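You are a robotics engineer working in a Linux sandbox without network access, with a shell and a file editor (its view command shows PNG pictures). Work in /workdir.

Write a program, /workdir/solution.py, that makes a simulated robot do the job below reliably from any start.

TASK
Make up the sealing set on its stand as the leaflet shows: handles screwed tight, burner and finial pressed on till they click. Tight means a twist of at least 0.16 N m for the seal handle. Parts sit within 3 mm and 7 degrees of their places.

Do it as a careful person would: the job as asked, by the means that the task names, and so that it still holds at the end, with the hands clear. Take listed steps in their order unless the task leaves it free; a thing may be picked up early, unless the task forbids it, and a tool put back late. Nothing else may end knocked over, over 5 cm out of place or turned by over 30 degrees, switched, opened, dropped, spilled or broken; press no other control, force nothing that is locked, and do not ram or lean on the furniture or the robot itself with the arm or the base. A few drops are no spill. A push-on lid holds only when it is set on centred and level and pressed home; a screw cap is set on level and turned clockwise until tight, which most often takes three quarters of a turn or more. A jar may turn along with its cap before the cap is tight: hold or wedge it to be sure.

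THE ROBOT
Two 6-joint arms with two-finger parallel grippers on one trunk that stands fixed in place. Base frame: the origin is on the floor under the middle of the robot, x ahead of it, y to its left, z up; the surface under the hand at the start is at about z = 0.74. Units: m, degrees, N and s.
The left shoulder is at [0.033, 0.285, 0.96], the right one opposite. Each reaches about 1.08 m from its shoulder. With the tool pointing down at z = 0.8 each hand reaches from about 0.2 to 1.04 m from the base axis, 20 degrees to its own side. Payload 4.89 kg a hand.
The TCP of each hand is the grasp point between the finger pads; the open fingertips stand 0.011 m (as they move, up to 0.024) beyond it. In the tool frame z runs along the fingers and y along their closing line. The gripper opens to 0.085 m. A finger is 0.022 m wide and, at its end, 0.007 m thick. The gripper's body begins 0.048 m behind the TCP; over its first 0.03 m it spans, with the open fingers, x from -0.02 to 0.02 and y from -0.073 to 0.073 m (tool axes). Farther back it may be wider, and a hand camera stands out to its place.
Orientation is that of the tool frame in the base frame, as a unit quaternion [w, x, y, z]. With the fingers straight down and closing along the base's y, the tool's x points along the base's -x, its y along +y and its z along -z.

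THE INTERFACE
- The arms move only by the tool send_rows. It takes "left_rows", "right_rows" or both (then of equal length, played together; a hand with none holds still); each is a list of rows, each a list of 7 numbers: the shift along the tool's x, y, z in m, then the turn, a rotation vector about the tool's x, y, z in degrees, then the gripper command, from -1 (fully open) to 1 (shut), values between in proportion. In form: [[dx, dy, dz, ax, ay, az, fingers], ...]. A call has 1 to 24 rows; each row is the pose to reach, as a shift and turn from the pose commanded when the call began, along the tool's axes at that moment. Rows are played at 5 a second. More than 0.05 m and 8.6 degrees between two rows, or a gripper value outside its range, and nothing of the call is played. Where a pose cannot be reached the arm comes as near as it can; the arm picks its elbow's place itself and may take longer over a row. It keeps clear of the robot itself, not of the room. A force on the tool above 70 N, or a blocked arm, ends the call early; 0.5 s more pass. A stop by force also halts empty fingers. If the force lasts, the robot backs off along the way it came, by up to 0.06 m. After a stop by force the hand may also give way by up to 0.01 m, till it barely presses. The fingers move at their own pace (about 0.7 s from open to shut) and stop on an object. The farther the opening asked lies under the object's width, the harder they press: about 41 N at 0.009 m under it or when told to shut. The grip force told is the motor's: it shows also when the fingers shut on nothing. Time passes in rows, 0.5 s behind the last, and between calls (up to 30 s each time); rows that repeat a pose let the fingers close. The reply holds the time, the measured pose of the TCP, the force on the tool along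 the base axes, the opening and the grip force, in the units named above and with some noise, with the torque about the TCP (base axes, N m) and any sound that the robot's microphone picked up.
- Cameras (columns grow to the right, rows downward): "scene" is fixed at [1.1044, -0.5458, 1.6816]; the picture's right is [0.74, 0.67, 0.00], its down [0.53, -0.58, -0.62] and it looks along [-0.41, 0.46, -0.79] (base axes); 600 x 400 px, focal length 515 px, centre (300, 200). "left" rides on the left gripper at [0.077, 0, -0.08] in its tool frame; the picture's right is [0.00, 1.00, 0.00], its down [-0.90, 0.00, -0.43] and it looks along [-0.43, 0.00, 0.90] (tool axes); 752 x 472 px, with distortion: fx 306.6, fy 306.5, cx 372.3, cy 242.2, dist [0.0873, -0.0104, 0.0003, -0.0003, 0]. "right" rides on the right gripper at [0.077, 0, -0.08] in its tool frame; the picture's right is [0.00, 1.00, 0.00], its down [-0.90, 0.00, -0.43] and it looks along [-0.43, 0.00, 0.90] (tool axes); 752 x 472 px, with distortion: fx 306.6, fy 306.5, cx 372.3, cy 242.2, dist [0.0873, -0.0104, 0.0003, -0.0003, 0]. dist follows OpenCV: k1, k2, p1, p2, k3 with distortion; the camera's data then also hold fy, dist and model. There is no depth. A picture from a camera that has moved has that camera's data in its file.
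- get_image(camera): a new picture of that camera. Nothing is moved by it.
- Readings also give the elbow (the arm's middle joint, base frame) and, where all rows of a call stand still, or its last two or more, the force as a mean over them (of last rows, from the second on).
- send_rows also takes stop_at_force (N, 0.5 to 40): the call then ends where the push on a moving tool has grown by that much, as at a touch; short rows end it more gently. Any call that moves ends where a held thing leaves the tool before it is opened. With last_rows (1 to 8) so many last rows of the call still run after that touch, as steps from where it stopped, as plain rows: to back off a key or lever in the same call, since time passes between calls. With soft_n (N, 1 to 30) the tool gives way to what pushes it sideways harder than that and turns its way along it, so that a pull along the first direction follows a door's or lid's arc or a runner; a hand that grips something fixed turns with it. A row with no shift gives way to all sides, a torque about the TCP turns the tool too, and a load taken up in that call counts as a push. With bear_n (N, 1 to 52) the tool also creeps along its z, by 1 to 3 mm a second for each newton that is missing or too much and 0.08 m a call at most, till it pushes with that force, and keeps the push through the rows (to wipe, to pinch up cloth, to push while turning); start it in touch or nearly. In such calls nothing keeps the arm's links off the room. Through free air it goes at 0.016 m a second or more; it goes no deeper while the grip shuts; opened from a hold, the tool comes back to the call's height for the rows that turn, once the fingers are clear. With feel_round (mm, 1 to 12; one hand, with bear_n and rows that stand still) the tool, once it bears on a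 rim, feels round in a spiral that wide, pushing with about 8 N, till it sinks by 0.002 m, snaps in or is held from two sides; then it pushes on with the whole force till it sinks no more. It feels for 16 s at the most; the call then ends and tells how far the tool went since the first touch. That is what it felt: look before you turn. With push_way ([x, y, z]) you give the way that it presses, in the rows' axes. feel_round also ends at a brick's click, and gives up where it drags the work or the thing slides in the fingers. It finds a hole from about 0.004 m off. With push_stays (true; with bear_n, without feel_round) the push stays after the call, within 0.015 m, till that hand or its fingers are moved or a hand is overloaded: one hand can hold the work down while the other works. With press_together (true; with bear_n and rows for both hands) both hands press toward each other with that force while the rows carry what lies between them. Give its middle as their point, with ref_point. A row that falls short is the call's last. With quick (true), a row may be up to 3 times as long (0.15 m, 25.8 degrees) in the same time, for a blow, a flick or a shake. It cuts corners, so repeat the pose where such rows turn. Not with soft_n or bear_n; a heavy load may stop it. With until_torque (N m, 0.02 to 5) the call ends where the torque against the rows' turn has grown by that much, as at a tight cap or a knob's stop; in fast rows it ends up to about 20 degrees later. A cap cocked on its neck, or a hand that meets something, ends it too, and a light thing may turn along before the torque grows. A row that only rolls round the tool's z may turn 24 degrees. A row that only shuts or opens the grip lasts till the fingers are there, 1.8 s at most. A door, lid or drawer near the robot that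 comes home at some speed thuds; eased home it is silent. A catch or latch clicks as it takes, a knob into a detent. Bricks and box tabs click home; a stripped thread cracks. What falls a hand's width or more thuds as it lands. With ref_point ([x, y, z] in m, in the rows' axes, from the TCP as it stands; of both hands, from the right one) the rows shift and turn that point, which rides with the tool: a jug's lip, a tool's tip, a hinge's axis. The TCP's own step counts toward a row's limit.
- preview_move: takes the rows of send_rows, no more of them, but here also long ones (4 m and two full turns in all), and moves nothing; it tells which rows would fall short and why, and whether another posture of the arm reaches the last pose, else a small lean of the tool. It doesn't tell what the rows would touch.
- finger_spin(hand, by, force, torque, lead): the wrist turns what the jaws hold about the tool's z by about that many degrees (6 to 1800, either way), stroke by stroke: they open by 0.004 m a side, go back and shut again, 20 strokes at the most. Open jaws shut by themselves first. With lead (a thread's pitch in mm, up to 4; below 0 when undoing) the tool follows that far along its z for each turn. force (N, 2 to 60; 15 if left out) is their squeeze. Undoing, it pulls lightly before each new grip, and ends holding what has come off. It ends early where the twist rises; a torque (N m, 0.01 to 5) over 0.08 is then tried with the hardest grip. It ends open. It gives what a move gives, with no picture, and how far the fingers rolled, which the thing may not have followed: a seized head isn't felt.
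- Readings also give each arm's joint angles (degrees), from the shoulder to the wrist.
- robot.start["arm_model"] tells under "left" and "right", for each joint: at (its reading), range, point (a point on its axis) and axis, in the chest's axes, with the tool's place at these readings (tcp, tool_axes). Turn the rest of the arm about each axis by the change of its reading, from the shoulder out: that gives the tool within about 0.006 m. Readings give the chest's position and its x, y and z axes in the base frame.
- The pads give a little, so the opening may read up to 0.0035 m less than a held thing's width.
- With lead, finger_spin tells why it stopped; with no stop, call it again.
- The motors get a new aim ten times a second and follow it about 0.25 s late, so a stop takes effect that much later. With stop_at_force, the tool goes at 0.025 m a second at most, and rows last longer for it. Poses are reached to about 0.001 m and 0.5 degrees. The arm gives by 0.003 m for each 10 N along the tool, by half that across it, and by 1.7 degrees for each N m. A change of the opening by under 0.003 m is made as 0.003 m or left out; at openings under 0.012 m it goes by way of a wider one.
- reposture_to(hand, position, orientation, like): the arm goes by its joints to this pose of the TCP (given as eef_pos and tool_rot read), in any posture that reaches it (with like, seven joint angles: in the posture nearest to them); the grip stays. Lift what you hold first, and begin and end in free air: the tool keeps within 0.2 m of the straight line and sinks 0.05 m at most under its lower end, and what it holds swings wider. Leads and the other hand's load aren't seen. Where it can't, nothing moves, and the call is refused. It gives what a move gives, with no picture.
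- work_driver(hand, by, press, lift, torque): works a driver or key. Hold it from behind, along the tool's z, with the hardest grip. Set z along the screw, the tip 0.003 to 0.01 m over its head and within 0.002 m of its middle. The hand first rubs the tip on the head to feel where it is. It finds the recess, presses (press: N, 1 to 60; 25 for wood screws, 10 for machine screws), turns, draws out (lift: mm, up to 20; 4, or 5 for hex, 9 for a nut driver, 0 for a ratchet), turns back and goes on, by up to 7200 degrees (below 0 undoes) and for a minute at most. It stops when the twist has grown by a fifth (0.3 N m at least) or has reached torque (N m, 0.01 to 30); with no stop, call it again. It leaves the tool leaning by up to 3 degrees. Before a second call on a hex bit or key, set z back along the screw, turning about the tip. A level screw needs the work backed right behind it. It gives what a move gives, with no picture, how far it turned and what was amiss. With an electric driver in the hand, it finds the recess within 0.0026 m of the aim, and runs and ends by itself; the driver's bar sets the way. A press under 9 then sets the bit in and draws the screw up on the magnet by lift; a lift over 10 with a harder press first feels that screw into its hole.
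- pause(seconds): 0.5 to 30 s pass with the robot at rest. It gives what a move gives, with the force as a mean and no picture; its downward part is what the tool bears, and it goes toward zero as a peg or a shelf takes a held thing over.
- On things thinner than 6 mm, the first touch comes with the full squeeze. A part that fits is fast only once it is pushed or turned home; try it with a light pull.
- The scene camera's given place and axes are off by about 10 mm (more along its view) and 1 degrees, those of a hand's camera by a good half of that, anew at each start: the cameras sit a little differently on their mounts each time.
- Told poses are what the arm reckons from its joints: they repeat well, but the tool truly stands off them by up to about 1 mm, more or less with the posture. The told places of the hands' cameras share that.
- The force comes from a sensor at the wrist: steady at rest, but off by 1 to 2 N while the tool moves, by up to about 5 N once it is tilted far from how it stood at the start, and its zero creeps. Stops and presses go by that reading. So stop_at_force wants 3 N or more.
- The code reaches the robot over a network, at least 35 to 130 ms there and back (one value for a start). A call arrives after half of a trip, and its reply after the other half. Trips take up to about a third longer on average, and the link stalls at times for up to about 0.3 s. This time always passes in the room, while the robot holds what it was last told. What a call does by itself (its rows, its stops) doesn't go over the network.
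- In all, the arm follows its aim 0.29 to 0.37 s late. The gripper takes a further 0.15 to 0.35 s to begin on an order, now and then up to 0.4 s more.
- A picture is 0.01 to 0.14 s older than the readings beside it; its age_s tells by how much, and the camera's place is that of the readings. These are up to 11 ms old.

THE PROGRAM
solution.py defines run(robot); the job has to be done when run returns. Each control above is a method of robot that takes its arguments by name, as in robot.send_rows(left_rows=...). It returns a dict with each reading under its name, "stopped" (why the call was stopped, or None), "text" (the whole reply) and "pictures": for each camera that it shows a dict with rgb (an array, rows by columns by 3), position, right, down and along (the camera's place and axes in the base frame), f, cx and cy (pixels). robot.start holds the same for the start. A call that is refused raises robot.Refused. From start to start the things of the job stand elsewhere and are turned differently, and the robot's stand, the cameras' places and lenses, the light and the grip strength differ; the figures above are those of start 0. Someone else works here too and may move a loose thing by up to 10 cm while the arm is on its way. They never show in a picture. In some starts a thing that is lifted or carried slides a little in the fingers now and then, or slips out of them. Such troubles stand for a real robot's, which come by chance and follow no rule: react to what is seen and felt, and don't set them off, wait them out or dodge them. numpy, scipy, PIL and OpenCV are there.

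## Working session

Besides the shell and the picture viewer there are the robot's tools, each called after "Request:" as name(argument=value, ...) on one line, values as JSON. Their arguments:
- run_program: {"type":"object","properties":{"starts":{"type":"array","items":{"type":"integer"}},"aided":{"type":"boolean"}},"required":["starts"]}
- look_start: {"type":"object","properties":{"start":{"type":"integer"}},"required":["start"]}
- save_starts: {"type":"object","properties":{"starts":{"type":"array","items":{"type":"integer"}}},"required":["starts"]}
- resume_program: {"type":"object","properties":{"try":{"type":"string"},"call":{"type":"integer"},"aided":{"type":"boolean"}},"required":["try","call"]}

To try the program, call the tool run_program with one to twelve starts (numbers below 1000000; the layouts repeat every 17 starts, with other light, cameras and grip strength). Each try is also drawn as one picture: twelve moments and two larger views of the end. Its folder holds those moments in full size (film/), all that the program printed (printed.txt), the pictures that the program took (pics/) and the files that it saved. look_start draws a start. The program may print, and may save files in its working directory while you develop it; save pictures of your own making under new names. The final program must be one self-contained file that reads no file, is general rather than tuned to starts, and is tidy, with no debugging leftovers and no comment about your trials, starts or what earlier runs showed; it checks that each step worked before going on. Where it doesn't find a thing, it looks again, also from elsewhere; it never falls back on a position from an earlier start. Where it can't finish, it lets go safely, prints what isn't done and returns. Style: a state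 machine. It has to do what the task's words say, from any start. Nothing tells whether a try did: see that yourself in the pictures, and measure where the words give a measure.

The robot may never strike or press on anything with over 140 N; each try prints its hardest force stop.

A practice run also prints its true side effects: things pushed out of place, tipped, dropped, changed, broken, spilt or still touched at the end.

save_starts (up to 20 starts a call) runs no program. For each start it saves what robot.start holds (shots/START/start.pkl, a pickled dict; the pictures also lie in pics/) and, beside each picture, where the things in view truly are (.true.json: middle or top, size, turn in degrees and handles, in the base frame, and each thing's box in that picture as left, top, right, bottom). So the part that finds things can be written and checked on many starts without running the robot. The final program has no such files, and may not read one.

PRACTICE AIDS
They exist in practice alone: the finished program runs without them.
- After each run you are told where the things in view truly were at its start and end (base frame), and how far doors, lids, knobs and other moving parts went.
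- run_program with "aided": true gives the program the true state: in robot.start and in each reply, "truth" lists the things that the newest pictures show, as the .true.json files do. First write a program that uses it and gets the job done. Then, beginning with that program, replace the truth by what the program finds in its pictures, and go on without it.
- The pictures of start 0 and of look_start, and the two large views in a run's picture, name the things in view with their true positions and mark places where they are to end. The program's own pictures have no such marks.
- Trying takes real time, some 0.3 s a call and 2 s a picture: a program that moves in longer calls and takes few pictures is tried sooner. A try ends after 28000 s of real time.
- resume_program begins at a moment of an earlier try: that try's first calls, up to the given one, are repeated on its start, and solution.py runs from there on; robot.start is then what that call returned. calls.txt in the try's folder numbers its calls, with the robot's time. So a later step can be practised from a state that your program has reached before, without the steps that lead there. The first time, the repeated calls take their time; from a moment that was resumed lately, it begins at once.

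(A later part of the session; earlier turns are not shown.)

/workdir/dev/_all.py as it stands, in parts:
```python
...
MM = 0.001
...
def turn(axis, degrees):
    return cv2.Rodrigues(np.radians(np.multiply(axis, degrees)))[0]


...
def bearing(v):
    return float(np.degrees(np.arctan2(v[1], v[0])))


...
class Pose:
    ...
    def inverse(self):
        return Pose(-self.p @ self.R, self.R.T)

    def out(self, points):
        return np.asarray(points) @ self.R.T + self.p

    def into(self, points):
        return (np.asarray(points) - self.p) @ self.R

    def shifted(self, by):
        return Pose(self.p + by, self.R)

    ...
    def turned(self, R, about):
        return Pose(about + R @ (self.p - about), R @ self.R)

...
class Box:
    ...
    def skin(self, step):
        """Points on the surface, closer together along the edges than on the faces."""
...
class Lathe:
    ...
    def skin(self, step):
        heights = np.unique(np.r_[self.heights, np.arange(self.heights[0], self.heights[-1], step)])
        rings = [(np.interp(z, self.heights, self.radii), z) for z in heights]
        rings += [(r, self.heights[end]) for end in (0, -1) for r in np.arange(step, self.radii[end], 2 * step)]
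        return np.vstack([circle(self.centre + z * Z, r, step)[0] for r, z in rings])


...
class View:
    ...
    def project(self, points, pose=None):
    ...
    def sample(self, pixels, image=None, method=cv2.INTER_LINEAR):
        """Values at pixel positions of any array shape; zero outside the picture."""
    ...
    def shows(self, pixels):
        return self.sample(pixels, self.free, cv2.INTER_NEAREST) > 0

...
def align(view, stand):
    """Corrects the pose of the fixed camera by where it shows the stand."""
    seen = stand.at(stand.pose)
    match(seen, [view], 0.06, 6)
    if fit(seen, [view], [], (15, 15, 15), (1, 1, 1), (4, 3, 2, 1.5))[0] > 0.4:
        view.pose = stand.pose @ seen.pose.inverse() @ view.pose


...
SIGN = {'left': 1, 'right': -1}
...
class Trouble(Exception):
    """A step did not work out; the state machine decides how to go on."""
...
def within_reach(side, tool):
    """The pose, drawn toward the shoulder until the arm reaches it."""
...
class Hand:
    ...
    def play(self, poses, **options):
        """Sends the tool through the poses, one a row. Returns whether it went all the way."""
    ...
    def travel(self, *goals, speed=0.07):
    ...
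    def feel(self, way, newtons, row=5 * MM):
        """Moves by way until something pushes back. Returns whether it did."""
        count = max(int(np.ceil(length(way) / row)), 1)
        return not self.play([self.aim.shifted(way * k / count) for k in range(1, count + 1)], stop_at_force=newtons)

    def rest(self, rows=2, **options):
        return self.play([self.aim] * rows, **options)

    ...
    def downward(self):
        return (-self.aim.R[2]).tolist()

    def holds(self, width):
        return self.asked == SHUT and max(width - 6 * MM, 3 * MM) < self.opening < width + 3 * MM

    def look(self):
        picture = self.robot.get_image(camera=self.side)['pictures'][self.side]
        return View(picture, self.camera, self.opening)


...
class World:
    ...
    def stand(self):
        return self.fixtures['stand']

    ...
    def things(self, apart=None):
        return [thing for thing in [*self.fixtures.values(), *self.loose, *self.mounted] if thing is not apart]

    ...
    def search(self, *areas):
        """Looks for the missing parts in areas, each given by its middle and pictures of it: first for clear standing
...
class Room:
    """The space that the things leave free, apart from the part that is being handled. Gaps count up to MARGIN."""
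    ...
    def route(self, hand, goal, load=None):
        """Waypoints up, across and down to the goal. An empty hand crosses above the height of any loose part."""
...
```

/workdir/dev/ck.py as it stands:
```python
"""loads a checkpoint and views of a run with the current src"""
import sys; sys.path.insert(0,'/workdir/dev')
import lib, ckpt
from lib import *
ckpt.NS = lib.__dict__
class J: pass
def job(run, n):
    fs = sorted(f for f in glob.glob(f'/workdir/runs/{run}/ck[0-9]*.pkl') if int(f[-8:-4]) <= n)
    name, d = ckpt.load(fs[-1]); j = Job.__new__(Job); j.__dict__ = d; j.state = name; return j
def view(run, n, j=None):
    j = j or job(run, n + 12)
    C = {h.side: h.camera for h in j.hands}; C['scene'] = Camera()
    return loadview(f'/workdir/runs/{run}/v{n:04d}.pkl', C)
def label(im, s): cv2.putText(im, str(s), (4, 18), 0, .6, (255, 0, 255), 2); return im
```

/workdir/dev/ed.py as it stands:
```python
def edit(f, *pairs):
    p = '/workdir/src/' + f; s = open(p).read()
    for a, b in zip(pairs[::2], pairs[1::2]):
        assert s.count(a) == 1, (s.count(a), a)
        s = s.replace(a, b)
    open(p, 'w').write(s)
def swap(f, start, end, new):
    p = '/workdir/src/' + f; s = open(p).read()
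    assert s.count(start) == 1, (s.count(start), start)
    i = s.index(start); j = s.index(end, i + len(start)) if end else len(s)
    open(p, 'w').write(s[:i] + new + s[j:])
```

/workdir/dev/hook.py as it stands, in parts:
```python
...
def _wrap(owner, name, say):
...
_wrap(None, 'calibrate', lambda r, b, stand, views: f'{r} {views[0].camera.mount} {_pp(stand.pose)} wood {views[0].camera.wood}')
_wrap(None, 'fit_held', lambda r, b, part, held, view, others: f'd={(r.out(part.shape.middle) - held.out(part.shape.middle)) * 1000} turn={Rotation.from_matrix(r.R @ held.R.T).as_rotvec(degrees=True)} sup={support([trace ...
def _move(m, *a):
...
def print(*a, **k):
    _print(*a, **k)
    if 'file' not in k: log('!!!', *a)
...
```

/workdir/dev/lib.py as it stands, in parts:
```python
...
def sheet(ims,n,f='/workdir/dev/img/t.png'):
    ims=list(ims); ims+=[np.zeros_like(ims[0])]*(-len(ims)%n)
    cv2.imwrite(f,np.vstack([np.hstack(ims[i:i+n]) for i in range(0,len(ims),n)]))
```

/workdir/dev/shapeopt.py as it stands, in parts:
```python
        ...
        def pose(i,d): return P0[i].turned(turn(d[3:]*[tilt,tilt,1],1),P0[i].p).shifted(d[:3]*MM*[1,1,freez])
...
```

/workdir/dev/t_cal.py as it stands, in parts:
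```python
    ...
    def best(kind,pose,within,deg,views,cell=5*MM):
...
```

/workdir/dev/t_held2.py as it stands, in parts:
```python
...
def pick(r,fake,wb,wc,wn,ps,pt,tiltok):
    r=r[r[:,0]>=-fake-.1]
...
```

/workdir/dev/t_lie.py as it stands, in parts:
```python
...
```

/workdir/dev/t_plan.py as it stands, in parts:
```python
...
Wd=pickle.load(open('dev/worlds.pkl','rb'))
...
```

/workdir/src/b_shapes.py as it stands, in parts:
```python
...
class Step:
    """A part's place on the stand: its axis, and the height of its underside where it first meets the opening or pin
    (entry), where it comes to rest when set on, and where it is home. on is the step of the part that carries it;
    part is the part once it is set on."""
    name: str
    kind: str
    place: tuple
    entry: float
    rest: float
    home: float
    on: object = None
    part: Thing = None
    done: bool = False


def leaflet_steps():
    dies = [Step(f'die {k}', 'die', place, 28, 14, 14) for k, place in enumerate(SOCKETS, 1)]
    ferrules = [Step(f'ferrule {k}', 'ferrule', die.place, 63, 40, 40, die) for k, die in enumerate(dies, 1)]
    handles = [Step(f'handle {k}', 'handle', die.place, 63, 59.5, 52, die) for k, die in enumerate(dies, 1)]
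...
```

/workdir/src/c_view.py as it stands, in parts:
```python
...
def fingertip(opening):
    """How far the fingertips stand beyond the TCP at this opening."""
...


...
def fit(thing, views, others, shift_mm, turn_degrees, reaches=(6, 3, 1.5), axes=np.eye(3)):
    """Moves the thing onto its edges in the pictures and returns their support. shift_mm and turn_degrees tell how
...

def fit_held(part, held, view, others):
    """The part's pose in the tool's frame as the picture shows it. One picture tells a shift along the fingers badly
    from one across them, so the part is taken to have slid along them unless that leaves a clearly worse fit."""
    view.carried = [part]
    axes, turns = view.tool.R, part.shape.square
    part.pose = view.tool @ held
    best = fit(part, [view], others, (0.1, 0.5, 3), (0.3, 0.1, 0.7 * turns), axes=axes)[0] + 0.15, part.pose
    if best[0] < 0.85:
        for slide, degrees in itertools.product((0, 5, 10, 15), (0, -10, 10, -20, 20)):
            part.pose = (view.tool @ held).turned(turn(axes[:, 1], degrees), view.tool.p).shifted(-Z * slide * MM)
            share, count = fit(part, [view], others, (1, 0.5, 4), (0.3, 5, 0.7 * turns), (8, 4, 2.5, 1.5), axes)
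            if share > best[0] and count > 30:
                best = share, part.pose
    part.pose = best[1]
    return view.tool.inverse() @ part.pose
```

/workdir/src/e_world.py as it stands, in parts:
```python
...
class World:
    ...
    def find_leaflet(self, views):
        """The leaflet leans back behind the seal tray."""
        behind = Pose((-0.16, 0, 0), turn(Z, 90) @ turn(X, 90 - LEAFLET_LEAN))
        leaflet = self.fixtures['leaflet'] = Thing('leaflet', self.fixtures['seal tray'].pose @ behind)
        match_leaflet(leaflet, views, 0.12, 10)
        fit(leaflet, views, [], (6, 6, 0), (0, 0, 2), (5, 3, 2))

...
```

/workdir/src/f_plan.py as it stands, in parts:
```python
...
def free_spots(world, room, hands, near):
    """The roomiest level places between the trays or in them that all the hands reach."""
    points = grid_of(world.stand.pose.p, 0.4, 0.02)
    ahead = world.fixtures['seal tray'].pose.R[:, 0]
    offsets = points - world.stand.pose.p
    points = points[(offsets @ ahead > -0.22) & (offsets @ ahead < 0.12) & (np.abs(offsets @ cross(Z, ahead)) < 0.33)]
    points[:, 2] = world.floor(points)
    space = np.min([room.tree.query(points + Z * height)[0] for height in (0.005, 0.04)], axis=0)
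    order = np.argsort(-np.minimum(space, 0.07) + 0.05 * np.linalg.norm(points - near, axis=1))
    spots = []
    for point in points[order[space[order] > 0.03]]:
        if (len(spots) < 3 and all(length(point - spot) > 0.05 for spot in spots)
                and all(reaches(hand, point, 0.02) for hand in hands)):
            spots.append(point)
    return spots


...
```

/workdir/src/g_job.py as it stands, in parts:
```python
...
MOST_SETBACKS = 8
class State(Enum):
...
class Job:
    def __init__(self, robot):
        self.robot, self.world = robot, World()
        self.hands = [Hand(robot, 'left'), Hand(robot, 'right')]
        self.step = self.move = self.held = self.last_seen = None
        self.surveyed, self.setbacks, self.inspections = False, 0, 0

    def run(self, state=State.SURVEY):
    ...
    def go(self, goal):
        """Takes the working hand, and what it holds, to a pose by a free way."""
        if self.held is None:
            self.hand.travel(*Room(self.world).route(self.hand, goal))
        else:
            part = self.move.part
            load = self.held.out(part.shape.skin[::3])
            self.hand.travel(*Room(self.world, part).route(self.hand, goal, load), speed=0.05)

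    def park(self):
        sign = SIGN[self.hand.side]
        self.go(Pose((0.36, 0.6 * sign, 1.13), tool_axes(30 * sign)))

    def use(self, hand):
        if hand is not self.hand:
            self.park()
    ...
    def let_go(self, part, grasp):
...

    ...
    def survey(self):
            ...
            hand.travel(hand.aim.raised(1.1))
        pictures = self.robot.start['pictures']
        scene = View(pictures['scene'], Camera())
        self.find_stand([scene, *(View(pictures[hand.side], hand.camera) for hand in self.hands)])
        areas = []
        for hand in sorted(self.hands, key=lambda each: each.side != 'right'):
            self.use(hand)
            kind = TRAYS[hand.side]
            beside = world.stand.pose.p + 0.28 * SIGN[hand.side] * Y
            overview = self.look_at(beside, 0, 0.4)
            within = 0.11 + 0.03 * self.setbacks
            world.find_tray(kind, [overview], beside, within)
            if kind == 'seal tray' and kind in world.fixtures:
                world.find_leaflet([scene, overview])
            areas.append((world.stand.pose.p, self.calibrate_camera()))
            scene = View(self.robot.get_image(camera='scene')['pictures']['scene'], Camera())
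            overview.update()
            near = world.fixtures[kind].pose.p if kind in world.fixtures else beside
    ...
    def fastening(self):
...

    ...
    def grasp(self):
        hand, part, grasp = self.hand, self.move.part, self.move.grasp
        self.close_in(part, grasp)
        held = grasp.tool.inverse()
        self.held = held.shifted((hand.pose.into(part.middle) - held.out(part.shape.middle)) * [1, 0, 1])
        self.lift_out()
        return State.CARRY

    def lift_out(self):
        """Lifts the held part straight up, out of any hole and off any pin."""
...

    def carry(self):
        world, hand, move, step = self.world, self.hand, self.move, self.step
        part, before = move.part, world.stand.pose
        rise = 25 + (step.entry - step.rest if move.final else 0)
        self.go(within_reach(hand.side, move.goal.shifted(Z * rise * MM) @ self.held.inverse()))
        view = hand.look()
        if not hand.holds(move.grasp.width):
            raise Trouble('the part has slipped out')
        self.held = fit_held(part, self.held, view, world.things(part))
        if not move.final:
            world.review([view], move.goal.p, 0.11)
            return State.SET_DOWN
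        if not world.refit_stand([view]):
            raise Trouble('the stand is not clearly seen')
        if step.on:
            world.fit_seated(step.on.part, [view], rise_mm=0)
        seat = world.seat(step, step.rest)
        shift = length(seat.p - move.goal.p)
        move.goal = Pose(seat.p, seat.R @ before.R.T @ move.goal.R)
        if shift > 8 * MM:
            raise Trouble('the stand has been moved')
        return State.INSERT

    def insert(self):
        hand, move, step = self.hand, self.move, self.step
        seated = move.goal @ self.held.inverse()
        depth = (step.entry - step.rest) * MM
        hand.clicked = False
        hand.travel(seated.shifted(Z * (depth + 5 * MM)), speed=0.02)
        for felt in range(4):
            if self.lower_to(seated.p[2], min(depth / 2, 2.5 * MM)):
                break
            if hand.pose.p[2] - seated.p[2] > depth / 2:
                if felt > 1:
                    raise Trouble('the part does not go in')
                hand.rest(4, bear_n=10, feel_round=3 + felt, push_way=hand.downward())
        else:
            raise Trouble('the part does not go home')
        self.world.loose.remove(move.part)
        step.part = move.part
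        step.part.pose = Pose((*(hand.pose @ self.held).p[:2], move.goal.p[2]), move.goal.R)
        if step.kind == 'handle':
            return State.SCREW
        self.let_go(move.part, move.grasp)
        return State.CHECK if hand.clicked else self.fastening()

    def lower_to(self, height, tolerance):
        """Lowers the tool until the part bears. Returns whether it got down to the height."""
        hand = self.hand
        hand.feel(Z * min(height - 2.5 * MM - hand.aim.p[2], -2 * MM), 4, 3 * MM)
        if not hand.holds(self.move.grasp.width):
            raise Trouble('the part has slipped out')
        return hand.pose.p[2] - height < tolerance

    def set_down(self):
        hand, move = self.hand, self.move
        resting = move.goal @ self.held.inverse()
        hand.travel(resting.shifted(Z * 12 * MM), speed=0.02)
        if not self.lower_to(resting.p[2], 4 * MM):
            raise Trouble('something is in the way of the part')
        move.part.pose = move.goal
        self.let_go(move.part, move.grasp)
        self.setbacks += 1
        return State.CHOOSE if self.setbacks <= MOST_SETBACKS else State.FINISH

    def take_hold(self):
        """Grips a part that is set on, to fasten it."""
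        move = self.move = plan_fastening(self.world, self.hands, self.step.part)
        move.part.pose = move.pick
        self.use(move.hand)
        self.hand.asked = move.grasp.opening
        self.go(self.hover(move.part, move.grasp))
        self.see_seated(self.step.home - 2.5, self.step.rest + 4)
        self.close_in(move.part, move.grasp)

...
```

View /workdir/dev/img/t.png

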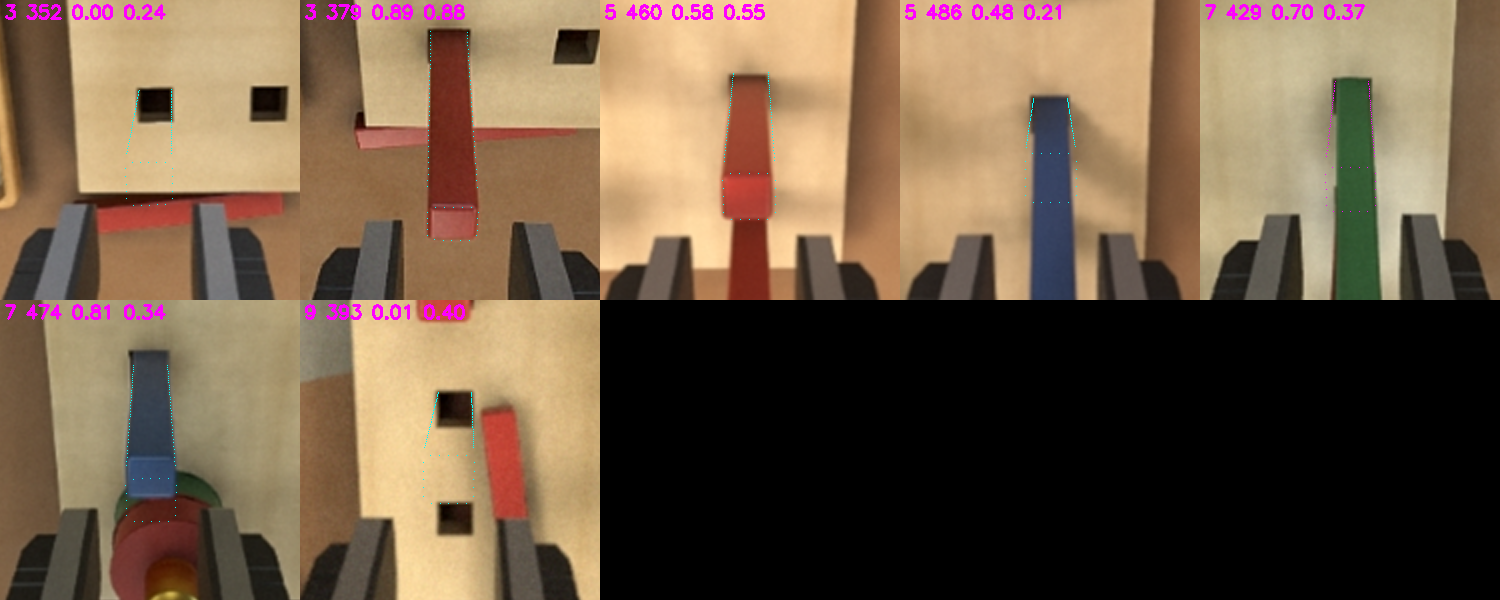

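```bash
cd /workdir && grep -H "!!!" runs/01[345]_*/log.txt | cut -c6-170; echo; grep -H "left the tool" runs/01[345]_*/log.txt | cut -c6-330; echo; for r in runs/01[45]_*; do awk -v r=${r:5} '/^== /{st=$0} /fit_held/{print r, st, $0}' $r/log.txt; done | grep -v baton | python -c "
import sys,re,numpy as np
for l in sys.stdin:
    d=np.array(re.search(r'd=\[([^\]]*)\]',l)[1].split(),float); t=np.array(re.search(r'turn=\[([^\]]*)\]',l)[1].split(),float)
    if np.abs(d).max()>1.8 or abs(t[1])>2: print(l.strip()[:190])"
```

```text
013_start1/log.txt:!!! ferrule 1, GRASP: the fingers shut to 0 mm, not on the part
013_start1/log.txt:!!! time 191.9 calls 105
013_start14/log.txt:!!! time 161.4 calls 91
014_start0/log.txt:!!! survey, SURVEY: the lamp tray is not in sight
014_start0/log.txt:!!! die 2, CARRY: the stand is not clearly seen
014_start0/log.txt:!!! ferrule 1, FIND: the part is nowhere to be seen
014_start0/log.txt:!!! ferrule 1, PLAN: no part can be got at
014_start0/log.txt:!!! ferrule 1, PLAN: no part can be got at
014_start0/log.txt:!!! ferrule 1, PLAN: no part can be got at
014_start0/log.txt:!!! ferrule 1, PLAN: no part can be got at
014_start0/log.txt:!!! ferrule 1, PLAN: no part can be got at
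014_start0/log.txt:!!! ferrule 1, PLAN: no part can be got at
014_start0/log.txt:!!! ferrule 1, PLAN: no part can be got at
014_start0/log.txt:!!! ferrule 1, PLAN: no part can be got at
014_start0/log.txt:!!! Not done: ferrule 1, ferrule 2, ferrule 3, green spool
014_start0/log.txt:!!! time 1055.2 calls 549
014_start1/log.txt:!!! ferrule 1, APPROACH: the part is not where it was
014_start1/log.txt:!!! ferrule 1, PLAN: no part can be got at
014_start1/log.txt:!!! ferrule 1, PLAN: no part can be got at
014_start1/log.txt:!!! ferrule 1, PLAN: no part can be got at
014_start1/log.txt:!!! ferrule 1, PLAN: no part can be got at
014_start1/log.txt:!!! ferrule 1, PLAN: no part can be got at
014_start1/log.txt:!!! ferrule 1, PLAN: no part can be got at
014_start1/log.txt:!!! ferrule 1, PLAN: no part can be got at
014_start1/log.txt:!!! ferrule 1, PLAN: no part can be got at
014_start1/log.txt:!!! Not done: ferrule 1, ferrule 2, ferrule 3, green spool
014_start1/log.txt:!!! time 1017.0 calls 486
014_start12/log.txt:!!! handle 3, CARRY: the right arm was stopped on its way
014_start12/log.txt:!!! burner, APPROACH: a snuffer nearby is not where it was
014_start12/log.txt:!!! burner, APPROACH: a snuffer nearby is not where it was
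014_start12/log.txt:!!! burner, APPROACH: a snuffer nearby is not where it was
014_start12/log.txt:!!! burner, APPROACH: a snuffer nearby is not where it was
014_start12/log.txt:!!! burner, APPROACH: a snuffer nearby is not where it was
014_start12/log.txt:!!! burner, APPROACH: a snuffer nearby is not where it was
014_start12/log.txt:!!! burner, APPROACH: a snuffer nearby is not where it was
014_start12/log.txt:!!! burner, APPROACH: a snuffer nearby is not where it was
014_start12/log.txt:!!! burner, APPROACH: a snuffer nearby is not where it was
014_start12/log.txt:!!! Not done: burner, snuffer, green spool, red spool, finial, baton 1 (red), baton 2 (red), baton 3 (green), baton 4 (blue)
014_start12/log.txt:!!! time 794.6 calls 382
014_start14/log.txt:!!! ferrule 2, GRASP: the fingers shut to 0 mm, not on the part
014_start14/log.txt:!!! lamp, APPROACH: a green baton nearby is not where it was
014_start14/log.txt:!!! lamp, APPROACH: a green baton nearby is not where it was
014_start14/log.txt:!!! lamp, APPROACH: a green baton nearby is not where it was
014_start14/log.txt:!!! lamp, APPROACH: a green baton nearby is not where it was
014_start14/log.txt:!!! lamp, APPROACH: a green baton nearby is not where it was
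014_start14/log.txt:!!! lamp, APPROACH: a green baton nearby is not where it was
014_start14/log.txt:!!! lamp, APPROACH: a green baton nearby is not where it was
014_start14/log.txt:!!! lamp, APPROACH: a green baton nearby is not where it was
014_start14/log.txt:!!! lamp, APPROACH: a green baton nearby is not where it was
014_start14/log.txt:!!! Not done: lamp, burner, snuffer, green spool, red spool, finial, baton 1 (red), baton 2 (red), baton 3 (green), baton 4 (blue)
014_start14/log.txt:!!! time 682.3 calls 338
015_start13/log.txt:!!! lamp, APPROACH: the part is not where it was
015_start13/log.txt:!!! burner, APPROACH: a blue baton nearby is not where it was
015_start13/log.txt:!!! baton 2 (red), INSERT: the part does not go home
015_start13/log.txt:!!! baton 2 (red), INSERT: the part does not go home
015_start13/log.txt:!!! The sealing set is made up.
015_start13/log.txt:!!! time 847.3 calls 464
015_start15/log.txt:!!! handle 3, GRASP: the fingers met something on their way
015_start15/log.txt:!!! lamp, INSERT: the part does not go home
015_start15/log.txt:!!! baton 2 (red), INSERT: the part does not go in
015_start15/log.txt:!!! baton 2 (red), INSERT: the part does not go in
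015_start15/log.txt:!!! baton 2 (red), SET_DOWN: something is in the way of the part
015_start15/log.txt:!!! baton 2 (red), SET_DOWN: something is in the way of the part
015_start15/log.txt:!!! baton 2 (red), SET_DOWN: something is in the way of the part
015_start15/log.txt:!!! baton 2 (red), SET_DOWN: something is in the way of the part
015_start15/log.txt:!!! baton 2 (red), SET_DOWN: something is in the way of the part
015_start15/log.txt:!!! baton 2 (red), SET_DOWN: something is in the way of the part
015_start15/log.txt:!!! baton 2 (red), SET_DOWN: something is in the way of the part
015_start15/log.txt:!!! baton 2 (red), FINISH: something is in the way of the part
015_start15/log.txt:!!! Not done: baton 2 (red), baton 3 (green), baton 4 (blue)
015_start15/log.txt:!!! time 981.8 calls 465
015_start2/log.txt:!!! die 3, GRASP: the right arm was stopped on its way
015_start2/log.txt:!!! The sealing set is made up.
015_start2/log.txt:!!! time 873.0 calls 439
015_start3/log.txt:!!! baton 1 (red), CHECK: the part is not in its place
015_start3/log.txt:!!! baton 2 (red), PLAN: no part can be got at
015_start3/log.txt:!!! baton 2 (red), PLAN: no part can be got at
015_start3/log.txt:!!! baton 2 (red), PLAN: no part can be got at
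015_start3/log.txt:!!! baton 2 (red), PLAN: no part can be got at
015_start3/log.txt:!!! baton 2 (red), FIND: the part is nowhere to be seen
015_start3/log.txt:!!! baton 2 (red), PLAN: no part can be got at
015_start3/log.txt:!!! baton 2 (red), PLAN: no part can be got at
015_start3/log.txt:!!! baton 2 (red), GRASP: the fingers shut to 0 mm, not on the part
015_start3/log.txt:!!! baton 2 (red), APPROACH: the part is not where it was
015_start3/log.txt:!!! Not done: baton 2 (red), baton 3 (green), baton 4 (blue)
015_start3/log.txt:!!! time 1098.8 calls 591
015_start5/log.txt:!!! baton 1 (red), INSERT: the part does not go home
015_start5/log.txt:!!! baton 2 (red), INSERT: the part does not go home
015_start5/log.txt:!!! The sealing set is made up.
015_start5/log.txt:!!! time 1127.0 calls 493
015_start7/log.txt:!!! handle 3, APPROACH: there is no room for the right arm
015_start7/log.txt:!!! lamp, APPROACH: a green baton nearby is not where it was
015_start7/log.txt:!!! burner, GRASP: the fingers shut to 0 mm, not on the part
015_start7/log.txt:!!! baton 4 (blue), INSERT: the part does not go home
015_start7/log.txt:!!! baton 4 (blue), INSERT: the part does not go home
015_start7/log.txt:!!! The sealing set is made up.
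015_start7/log.txt:!!! time 977.0 calls 481
015_start8/log.txt:!!! survey, SURVEY: the lamp tray is not in sight
015_start8/log.txt:!!! survey, SURVEY: the lamp tray is not in sight
015_start8/log.txt:!!! baton 3 (green), INSERT: the part does not go home
015_start8/log.txt:!!! baton 3 (green), INSERT: the part does not go home
015_start8/log.txt:!!! The sealing set is made up.
015_start8/log.txt:!!! time 984.5 calls 522
015_start9/log.txt:!!! baton 2 (red), CHECK: the part is not in its place
015_start9/log.txt:!!! baton 2 (red), PLAN: no part can be got at
015_start9/log.txt:!!! baton 2 (red), PLAN: no part can be got at
015_start9/log.txt:!!! baton 2 (red), PLAN: no part can be got at
015_start9/log.txt:!!! baton 2 (red), PLAN: no part can be got at
015_start9/log.txt:!!! baton 2 (red), PLAN: no part can be got at
015_start9/log.txt:!!! baton 2 (red), PLAN: no part can be got at
015_start9/log.txt:!!! baton 2 (red), PLAN: no part can be got at
015_start9/log.txt:!!! baton 2 (red), PLAN: no part can be got at
015_start9/log.txt:!!! Not done: baton 2 (red), baton 3 (green), baton 4 (blue)
015_start9/log.txt:!!! time 948.1 calls 456

014_start12/log.txt:#208 t=458.0 send_r r 10 q p=[ 731.5 -267.   839.9] F=[2.6, 0.1, 0.2] T=[-0.05, 0.26, 0.07] w=0.0/34.9 stopped in row 9 (right hand): the held thing left the tool; the commanded pose is now the measured one
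015_start2/log.txt:#71 t=138.7 send_r r 5 q p=[ 731.6 -316.5  806.6] F=[0.5, 0.0, -0.3] T=[-0.02, 0.08, -0.02] w=7.6/49.3 stopped in row 5 (right hand): the held thing left the tool; the commanded pose is now the measured one

014_start0 == CARRY [die 3] after call 112    fit_held 0.0s: d=[-0.01  0.4   3.17] turn=[-0.01  0.    0.16] sup=(0.838817298412323, 148)
015_start15 == CARRY [handle 3] after call 205    fit_held 0.2s: d=[ 7.19 -0.42  1.24] turn=[-0.06 15.37 -0.01] sup=(0.9285714030265808, 84)
015_start15 == CARRY [lamp] after call 278    fit_held 0.2s: d=[ 0.71 -0.01  4.9 ] turn=[0.01 2.67 0.  ] sup=(0.765677809715271, 202)
015_start15 == CARRY [red spool] after call 342    fit_held 0.2s: d=[ 1.88 -0.09 -0.41] turn=[-0.17 -0.64 -0.02] sup=(0.8789953589439392, 175)
015_start5 == CARRY [green spool] after call 367    fit_held 0.2s: d=[-0.69 -0.34 -5.01] turn=[ 0.05 -0.72 -0.  ] sup=(0.6978410482406616, 174)
015_start7 == CARRY [handle 3] after call 207    fit_held 0.2s: d=[ 2.68 -0.43 -1.61] turn=[0.06 5.39 0.01] sup=(0.9147655963897705, 154)
```

```bash
cd /workdir/dev && python - <<'E'
from ed import *
swap('c_view.py','def fit_held(',None,'''def fit_held(part, held, view, others, slack, tilts):
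    """The part's pose in the tool's frame as the picture shows it. It may have slid down by up to slack and turned
    between the pads by about one of the tilts; it is taken to have done so only if that fits clearly better."""
    view.carried = [part]
    first, axes, pads = view.tool @ held, view.tool.R, view.tool.out(Z * (fingertip(view.opening) - 10 * MM))
    fits = []
    for slide, degrees in itertools.product(range(-4, int(slack / MM) + 8, 4), tilts):
        part.pose = first.turned(turn(axes[:, 1], degrees), pads).shifted(-Z * slide * MM)
        share, count = fit(part, [view], others, (0.2, 0.5, 2), (0.3, 3 if degrees else 0.3, 0.7 * part.shape.square),
                           (5, 2.5, 1.5), axes)
        fits.append((share * (count > 20) - 0.1 * bool(slide or degrees) - 0.003 * abs(degrees), part.pose))
    part.pose = max(fits, key=lambda entry: entry[0])[1]
    return view.tool.inverse() @ part.pose
''')
edit('g_job.py',
'''        """Takes the working hand, and what it holds, to a pose by a free way."""
''','''        """Takes the working hand to a pose by a free way, with room under what it holds in case that slides."""
''',
'''            load = self.held.out(part.shape.skin[::3])
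            self.hand.travel(*Room(self.world, part).route(self.hand, goal, load), speed=0.05)
''','''            load = self.held.out(part.shape.skin[::3])
            load = np.vstack([load, load - goal.R[2] * self.slack(goal)])
            self.hand.travel(*Room(self.world, part).route(self.hand, goal, load), speed=0.05)

    def slack(self, tool):
        """How far the held part can slide down and still be held, with the tool at this pose."""
        top = (tool @ self.held).out(self.move.part.shape.skin)[:, 2].max()
        return np.clip(top - tool.out(Z * fingertip(self.move.grasp.width))[2] - 4 * MM, 0, 40 * MM)
''',
'''        self.surveyed, self.setbacks, self.inspections = False, 0, 0
''','''        self.surveyed, self.setbacks, self.inspections, self.slid = False, 0, 0, 0.0
''',
'''        self.lift_out()
        return State.CARRY

    def lift_out''','''        self.slid = 0.0
        self.lift_out()
        return State.CARRY

    def lift_out''')
swap('g_job.py','    def carry(self):','        if not move.final:','''    def carry(self):
        world, hand, move, step = self.world, self.hand, self.move, self.step
        part, before, tool = move.part, world.stand.pose, move.goal @ self.held.inverse()
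        rise = max(25 * MM, self.slack(tool) + 5 * MM) + (step.depth if move.final else 0)
        self.go(within_reach(hand.side, tool.shifted(Z * rise)))
        view = hand.look()
        if not hand.holds(move.grasp.width):
            raise Trouble('the part has slipped out')
        upright = min(move.pick.R[2, 2], move.goal.R[2, 2]) > 0.99
        self.held = fit_held(part, self.held, view, world.things(part), self.slack(tool),
                             (0,) if upright else (0, -8, 8, -16, 16))
        self.slid += (move.goal @ self.held.inverse()).p[2] - tool.p[2]
''')
swap('g_job.py','    def insert(self):','    def take_hold(self):','''    def insert(self):
        """Lowers the part until it bears. On the rim it feels round; in the opening it pushes till it is down."""
        hand, move, step = self.hand, self.move, self.step
        seated = move.goal @ self.held.inverse()
        hand.clicked = False
        hand.travel(seated.shifted(Z * (step.depth + self.slack(seated) + 5 * MM)), speed=0.02)
        before = np.inf
        for attempt in range(5):
            short = self.lower_to(seated.p[2])
            if short + self.slid < step.depth / 2 or (abs(short) < step.depth / 2 if step.on else self.is_caught()):
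                if short < 2.5 * MM or before - short < 0.5 * MM:
                    break
                before = short
                hand.rest(4, bear_n=10, push_way=hand.downward())
            elif attempt < 2:
                hand.rest(4, bear_n=10, feel_round=3 + attempt, push_way=hand.downward())
            else:
                raise Trouble('the part does not go in')
        self.world.loose.remove(move.part)
        step.part, move.part.pose = move.part, move.goal
        if step.kind == 'handle':
            return State.SCREW
        self.let_go(move.part, move.grasp)
        return State.CHECK if hand.clicked else self.fastening()

    def lower_to(self, height):
        """Lowers the tool until the part bears, which it should at the height. Returns how far above that it does."""
        hand, hanging = self.hand, self.hand.force[2]
        for _ in range(20):
            touched = hand.feel(Z * min(height - 2.5 * MM - hand.aim.p[2], -2.5 * MM), 4, 3 * MM)
            if not hand.holds(self.move.grasp.width):
                raise Trouble('the part has slipped out')
            if touched or hand.force[2] - hanging > 3:
                return hand.pose.p[2] - height
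        raise Trouble('there is nothing under the part')

    def is_caught(self):
        """Whether the part meets something to either side, as it does in its hole or on its pin."""
        hand, middle, pushes = self.hand, self.hand.aim.shifted(Z * MM), []
        for side in (1, -1, 0):
            hand.play([middle @ Pose(side * 2.5 * MM * Y)] * 4)
            pushes.append(hand.force @ middle.R[:, 1])
        return min(pushes[2] - pushes[0], pushes[1] - pushes[2]) > 1.5

    def set_down(self):
        hand, move = self.hand, self.move
        resting = move.goal @ self.held.inverse()
        hand.travel(resting.shifted(Z * (self.slack(resting) + 8 * MM)), speed=0.02)
        self.lower_to(resting.p[2])
        move.part.pose = move.goal
        self.let_go(move.part, move.grasp)
        self.setbacks += 1
        return State.CHOOSE if self.setbacks <= MOST_SETBACKS else State.FINISH

''')
edit('b_shapes.py','''    done: bool = False
''','''    done: bool = False

    @property
    def depth(self):
        return (self.entry - self.rest) * MM
''')
E
sed -i "s/lambda r, b, part, held, view, others: f'd=/lambda r, b, part, held, view, others, *a: f'd=/" hook.py
cat >> hook.py <<'E'
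_wrap(Job, 'lower_to', lambda r, b, j, *a: f'short {r * 1000:.1f} slid {j.slid * 1000:.1f}')
_wrap(Job, 'is_caught', lambda r, b, j: f'{r}')
E
cat t_world.py t_search.py; sed -n '/def rest_gap/,/^$/p' /dev/null; cd ..; grep -n "calibrate\|find_tray\|find_leaflet" runs/015_start8/log.txt | cut -c1-200
```

```text
import sys; sys.path.insert(0,'/workdir/dev')
from lib import *
cal=pickle.load(open('dev/cal2.pkl','rb')); out={}
for s in cal:
    C=cameras(cal[s][0]); W=World(); W.fixtures['stand']=S=Thing('stand',Pose(*cal[s][1]['stand'])); t0=time.time()
    V={side:[loadview(f'runs/007_start{s}/{side[0].upper()}{i}.pkl',C) for i in range(7)] for side in SIGN}
    for side in V: assert W.find_tray(TRAYS[side],V[side][:3],flat_pose(*S.pose.p+[0,SIGN[side]*.3,0]))
    Lf=Thing('leaflet',W.fixtures['seal tray'].pose@Pose((-.16,0,0),turn(Z,90)@turn(X,90-LEAFLET_LEAN)))
    sc=loadview(f'runs/007_start{s}/S.pkl',C); s2=S.at(S.pose); match(s2,[sc],.06,6); fit(s2,[sc],[],(15,15,15),(1,1,1),(4,3,2,1.5)); sc.pose=S.pose@s2.pose.inverse()@sc.pose
    vs=[sc]+V['right'][:3]; match_leaflet(Lf,vs,.12,10); f=fit(Lf,vs,[],(6,6,0),(0,0,2),(5,3,2)); W.fixtures['leaflet']=Lf
    W.search(*[(W.fixtures[TRAYS[side]].pose.p,V[side][:3]) for side in V],(S.pose.p,V['left'][3:6])); m=sorted((round(p.quality,2),p.kind) for p in W.loose)[:3]
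    T=[t for t in truth(s) if 'stand' not in t['name']]
    err=[min((length(p.middle[:2]-t['centre'][:2])*1000,t['name']) for p in W.loose) for t in T]
    print(s,'%.1fs'%(time.time()-t0),'leaf %.2f'%f[0],' '.join('%.2f %s'%a for a in m),dict(W.missing()),'worst',[(round(e,1),n) for e,n in sorted(err)[-2:]],[(p.kind,round(p.tilt,1)) for p in W.loose if p.tilt>1.5],flush=True)
    out[s]=[(t.kind,t.pose.p,t.pose.R) for t in W.things()]
pickle.dump(out,open('dev/worlds.pkl','wb'))
import sys; sys.path.insert(0,'/workdir/dev')
from lib import *
cal=pickle.load(open('dev/cal2.pkl','rb'))
KINDS=[k for k,v in SHAPES.items() if isinstance(v,Part)]
for s in map(int,sys.argv[1:]):
    C=cameras(cal[s][0]); F=[Thing(k,Pose(*cal[s][1][k])) for k in ('stand','lamp tray','seal tray')]
    for tray,n in ((F[1],'L'),(F[2],'R')):
        V=[loadview(f'runs/007_start{s}/{n}{i}.pkl',C) for i in range(3)]
        G=grid_of(tray.pose.p,.24,2*MM)
        for f,h in zip(F,(28,5,5)):
            G[(np.abs(f.pose.into(G)[:,:2])<f.shape.high[:2]).all(1),2]=TABLE_Z+h*MM
        for k in KINDS:
            t0=time.time(); g=guesses(k,V,G,False); t1=time.time()-t0; row=[]
            for sc,t in g[:40]:
                if any(length(t.middle-o.middle)<8*MM for _,_,o in row): continue
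                fit(t,V,F,(2,2,0),(0,0,5*t.shape.square),(3,2,1.5)); row.append((sc,likeness(t,V,F) or 0,t))
                if len(row)>=6: break
            print(s,n,k,'%.1fs'%t1,len(g),' '.join('%.2f/%.2f'%r[:2] for r in row))
7:   find_tray 0.0s: seal tray False [779.45 -13.43 740.  ] tilt 0.0 az 0 yaw 14.9
8:   find_leaflet 0.2s: [627.84 -53.84 740.  ] tilt 60.0 az 22 yaw 111.9
17:   calibrate 0.1s: True [-4.02 -1.06 -6.22 -0.43  0.44  0.47] [771.85 258.2  740.  ] tilt 0.0 az 0 yaw 20.1 wood [238.59 181.42 125.08]
25:   find_tray 0.1s: seal tray True [779.81 -15.5  740.  ] tilt 0.0 az 0 yaw 14.6
26:   find_leaflet 0.4s: [634.74 -81.18 740.  ] tilt 60.0 az 21 yaw 111.4
30:   find_tray 0.0s: lamp tray False [886.23 481.97 740.  ] tilt 0.0 az 0 yaw 14.5
39:   calibrate 0.1s: True [ 3.56 -6.15 -8.9  -0.32  1.13 -0.85] [770.77 258.52 739.99] tilt 0.0 az 0 yaw 20.9 wood [203.15 175.34 129.55]
47:   find_tray 0.1s: lamp tray False [886.23 481.97 740.  ] tilt 0.0 az 0 yaw 14.5
55:   find_tray 0.0s: seal tray True [779.84 -15.42 740.  ] tilt 0.0 az 0 yaw 14.6
56:   find_leaflet 0.1s: [627.23 -54.81 740.  ] tilt 60.0 az 22 yaw 111.7
65:   calibrate 0.1s: True [-4.26 -0.93 -5.99 -0.39  0.47  0.41] [771.79 258.22 739.99] tilt 0.0 az 0 yaw 20.1 wood [222.33 169.97 117.69]
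73:   find_tray 0.1s: seal tray True [779.81 -15.53 740.  ] tilt 0.0 az 0 yaw 14.7
74:   find_leaflet 0.4s: [633.72 -76.46 740.  ] tilt 60.0 az 21 yaw 111.3
78:   find_tray 0.0s: lamp tray False [886.23 481.97 740.  ] tilt 0.0 az 0 yaw 14.5
87:   calibrate 0.2s: True [ 3.65 -6.51 -8.94 -0.37  1.07 -0.73] [770.66 258.58 739.99] tilt 0.0 az 0 yaw 20.8 wood [204.99 177.31 131.47]
95:   find_tray 0.1s: lamp tray False [886.23 481.97 740.  ] tilt 0.0 az 0 yaw 14.5
103:   find_tray 0.0s: seal tray True [779.73 -15.87 740.  ] tilt 0.0 az 0 yaw 14.7
104:   find_leaflet 0.2s: [627.12 -54.98 740.  ] tilt 60.0 az 22 yaw 111.8
113:   calibrate 0.1s: True [-4.43 -1.12 -5.95 -0.44  0.53  0.4 ] [771.65 258.26 739.99] tilt 0.0 az 0 yaw 20.1 wood [236.75 180.67 126.25]
121:   find_tray 0.1s: seal tray True [779.73 -15.51 740.  ] tilt 0.0 az 0 yaw 14.7
122:   find_leaflet 0.4s: [633.74 -75.77 740.  ] tilt 60.0 az 22 yaw 111.8
126:   find_tray 0.0s: lamp tray True [634.39 498.11 740.  ] tilt 0.0 az 0 yaw 15.3
135:   calibrate 0.2s: True [ 3.68 -6.46 -8.9  -0.36  0.98 -0.3 ] [770.68 258.39 739.99] tilt 0.0 az 0 yaw 20.4 wood [203.95 176.26 130.58]
143:   find_tray 0.1s: lamp tray True [633.91 499.53 740.  ] tilt 0.0 az 0 yaw 14.9
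```

```bash
cd /workdir/dev && python - <<'E'
from ck import *
from t_lie import world, Wd
Ws={s:world(s) for s in Wd}
for f in glob.glob('/workdir/runs/015_*'):
    s=int(f.split('start')[1]); Ws[s]=job(f.split('/')[-1],200).world
for s in sorted(Ws):
    F=Ws[s].fixtures; T=F['seal tray'].pose
    print(s,'stand',F['stand'].pose.p[:2]*1000,'yaw %.0f'%bearing(F['stand'].pose.R[:,0]),'seal yaw %.1f'%bearing(T.R[:,0]),'lamp yaw %.1f'%bearing(F['lamp tray'].pose.R[:,0]),'| seal-stand',(T.p-F['stand'].pose.p)[:2]*1000,'| in seal frame: stand',T.into(F['stand'].pose.p)[:2]*1000,'lamp',T.into(F['lamp tray'].pose.p)[:2]*1000,'leaf',T.into(F['leaflet'].pose.p)[:2]*1000)
E
```

```text
Traceback (most recent call last):
  File "<stdin>", line 2, in <module>
  File "/workdir/dev/t_lie.py", line 3, in <module>
    Wd=pickle.load(open('dev/worlds.pkl','rb'))
                   ~~~~^^^^^^^^^^^^^^^^^^^^^^^
FileNotFoundError: [Errno 2] No such file or directory: 'dev/worlds.pkl'
```

```bash
cd /workdir/dev && sed -i "s#'dev/worlds.pkl'#'/workdir/dev/worlds.pkl'#" t_lie.py t_plan.py && python - <<'E'
from ck import *
from t_lie import world, Wd
Ws={s:world(s) for s in Wd}
for f in glob.glob('/workdir/runs/015_*'):
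    s=int(f.split('start')[1]); Ws[s]=job(f.split('/')[-1],200).world
    if s not in Wd:
        w=next(w for n in range(40,200) if len((w:=job(f.split('/')[-1],n).world).loose)>15)
        Wd[s]=[(t.kind,t.pose.p,t.pose.R) for t in w.things()]; print(s,len(w.loose))
pickle.dump(Wd,open('worlds.pkl','wb'))
for s in sorted(Ws):
    F=Ws[s].fixtures; T=F['seal tray'].pose
    print(s,'stand',F['stand'].pose.p[:2]*1000,'yaw %.0f'%bearing(F['stand'].pose.R[:,0]),'seal yaw %.1f'%bearing(T.R[:,0]),'lamp yaw %.1f'%bearing(F['lamp tray'].pose.R[:,0]),'| seal-stand',(T.p-F['stand'].pose.p)[:2]*1000,'| in seal frame: stand',T.into(F['stand'].pose.p)[:2]*1000,'lamp',T.into(F['lamp tray'].pose.p)[:2]*1000,'leaf',T.into(F['leaflet'].pose.p)[:2]*1000)
E
```

```text
13 19
15 19
7 19
3 19
0 stand [759.22 -35.65] yaw -167 seal yaw -2.5 lamp yaw -5.3 | seal-stand [ -37.   -256.61] | in seal frame: stand [ 25.6  257.99] lamp [-28.8  533.45] leaf [-150.03  -67.93]
1 stand [677.17 -92.68] yaw 1 seal yaw 1.5 lamp yaw 1.3 | seal-stand [  -0.16 -276.52] | in seal frame: stand [  7.2  276.43] lamp [ -8.34 535.3 ] leaf [-164.61   28.03]
2 stand [723.28 -43.62] yaw 73 seal yaw -13.0 lamp yaw -13.1 | seal-stand [ -56.24 -257.68] | in seal frame: stand [ -3.34 263.73] lamp [-10.52 534.67] leaf [-150.21  -59.34]
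3 stand [749.96 -45.31] yaw 75 seal yaw -13.7 lamp yaw -12.9 | seal-stand [ -77.74 -249.38] | in seal frame: stand [ 16.49 260.69] lamp [ -8.03 518.95] leaf [-142.54  -60.03]
4 stand [ 717.04 -109.37] yaw 79 seal yaw -9.8 lamp yaw -9.9 | seal-stand [ -43.95 -255.13] | in seal frame: stand [  0.03 258.89] lamp [ -7.24 534.61] leaf [-137.55  -42.59]
5 stand [807.04 -43.79] yaw -163 seal yaw 11.1 lamp yaw 11.0 | seal-stand [  13.97 -246.98] | in seal frame: stand [ 33.81 245.05] lamp [ -8.8  534.43] leaf [-163.99   -0.39]
6 stand [761.3  -37.31] yaw 83 seal yaw -11.1 lamp yaw -11.0 | seal-stand [ -59.73 -256.21] | in seal frame: stand [  9.24 262.92] lamp [-10.7  535.19] leaf [-141.63  -68.06]
7 stand [734.64  38.32] yaw 90 seal yaw 1.4 lamp yaw 1.5 | seal-stand [  17.83 -259.39] | in seal frame: stand [-11.37 259.75] lamp [ -9.69 535.07] leaf [-135.52   -1.28]
8 stand [770.97 258.97] yaw 20 seal yaw 14.7 lamp yaw 14.9 | seal-stand [   8.76 -274.49] | in seal frame: stand [ 61.11 267.74] lamp [-10.49 535.19] leaf [-156.49  -21.27]
9 stand [792.68 134.27] yaw -2 seal yaw 10.6 lamp yaw 10.5 | seal-stand [   7.02 -227.81] | in seal frame: stand [ 35.02 225.21] lamp [ -9.97 534.87] leaf [-137.18  -75.17]
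11 stand [741.31 -43.56] yaw 24 seal yaw 0.0 lamp yaw -0.0 | seal-stand [ -53.57 -251.56] | in seal frame: stand [ 53.57 251.56] lamp [ -9.57 534.77] leaf [-153.85  -44.15]
12 stand [744.88 -19.39] yaw 81 seal yaw -9.1 lamp yaw -6.5 | seal-stand [ -40.73 -262.21] | in seal frame: stand [ -1.29 265.35] lamp [-24.83 520.83] leaf [-149.39   -3.33]
13 stand [740.69 -70.96] yaw 93 seal yaw 4.0 lamp yaw 4.6 | seal-stand [   8.07 -266.12] | in seal frame: stand [ 10.42 266.04] lamp [-20.04 526.76] leaf [-147.27   19.7 ]
14 stand [745.49 -68.15] yaw 90 seal yaw 0.2 lamp yaw 0.3 | seal-stand [   1.03 -265.05] | in seal frame: stand [ -0.26 265.06] lamp [-11.35 534.89] leaf [-152.35   13.95]
15 stand [805.76 -38.3 ] yaw 7 seal yaw 2.9 lamp yaw 3.0 | seal-stand [ -44.64 -301.93] | in seal frame: stand [ 59.8 299.3] lamp [-10.59 534.66] leaf [-160.66    7.93]
16 stand [709.58  91.57] yaw -170 seal yaw 11.9 lamp yaw 11.9 | seal-stand [  42.52 -269.09] | in seal frame: stand [ 13.9  272.07] lamp [ -8.02 533.79] leaf [-163.17  -24.85]
```

```bash
cd /workdir/dev && python - <<'E'
from ed import *
edit('g_job.py',
'''            beside = world.stand.pose.p + 0.28 * SIGN[hand.side] * Y
''','''            beside = world.stand.pose.p - 0.27 * Y if kind == 'seal tray' else world.seal_tray.pose.out(0.53 * Y)
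''')
edit('e_world.py' if False else 'e_world.py','''    @property
    def mounted(self):''','''    @property
    def seal_tray(self):
        return self.fixtures['seal tray']

    @property
    def mounted(self):''',"self.fixtures['seal tray'].pose @ behind","self.seal_tray.pose @ behind")
edit('f_plan.py',"world.fixtures['seal tray'].pose.R","world.seal_tray.pose.R")
E
cat > t_leaf.py <<'E'
from ck import *
ims=[]
for run in sys.argv[1:]:
    j=job(run,200); L=j.world.fixtures['leaflet']; best=None
    g=np.stack(np.meshgrid(np.linspace(-.215,.215,750),np.linspace(.3,0,500),[0]),axis=-1)[:,:,0]
    for f in sorted(glob.glob(f'/workdir/runs/{run}/v0*.pkl')):
        v=view(run,int(f[-8:-4]),j) ; 
        if v.side=='left': continue
        if v.side=='scene': align(v,j.world.stand)
        px=v.project(L.pose.out(g[::25,::25])); sh=v.shows(px)
        d=np.diff(px,axis=0)[:,:-1],np.diff(px,axis=1)[:-1]; area=np.abs(d[0][...,0]*d[1][...,1]-d[0][...,1]*d[1][...,0])
        sc=np.sqrt(area*sh[1:,1:]).mean()*sh.mean()**2
        if best is None or sc>best[0]: best=sc,v
    v=best[1]; ims.append(label(v.sample(v.project(L.pose.out(g)),method=cv2.INTER_CUBIC).clip(0,255).astype(np.uint8)[:,:,::-1].copy(),run+v.name[-9:]))
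sheet(ims,2)
E
python t_leaf.py 015_start2 015_start3 015_start7 015_start13 015_start15 014_start1
```

```text
(no output)
```

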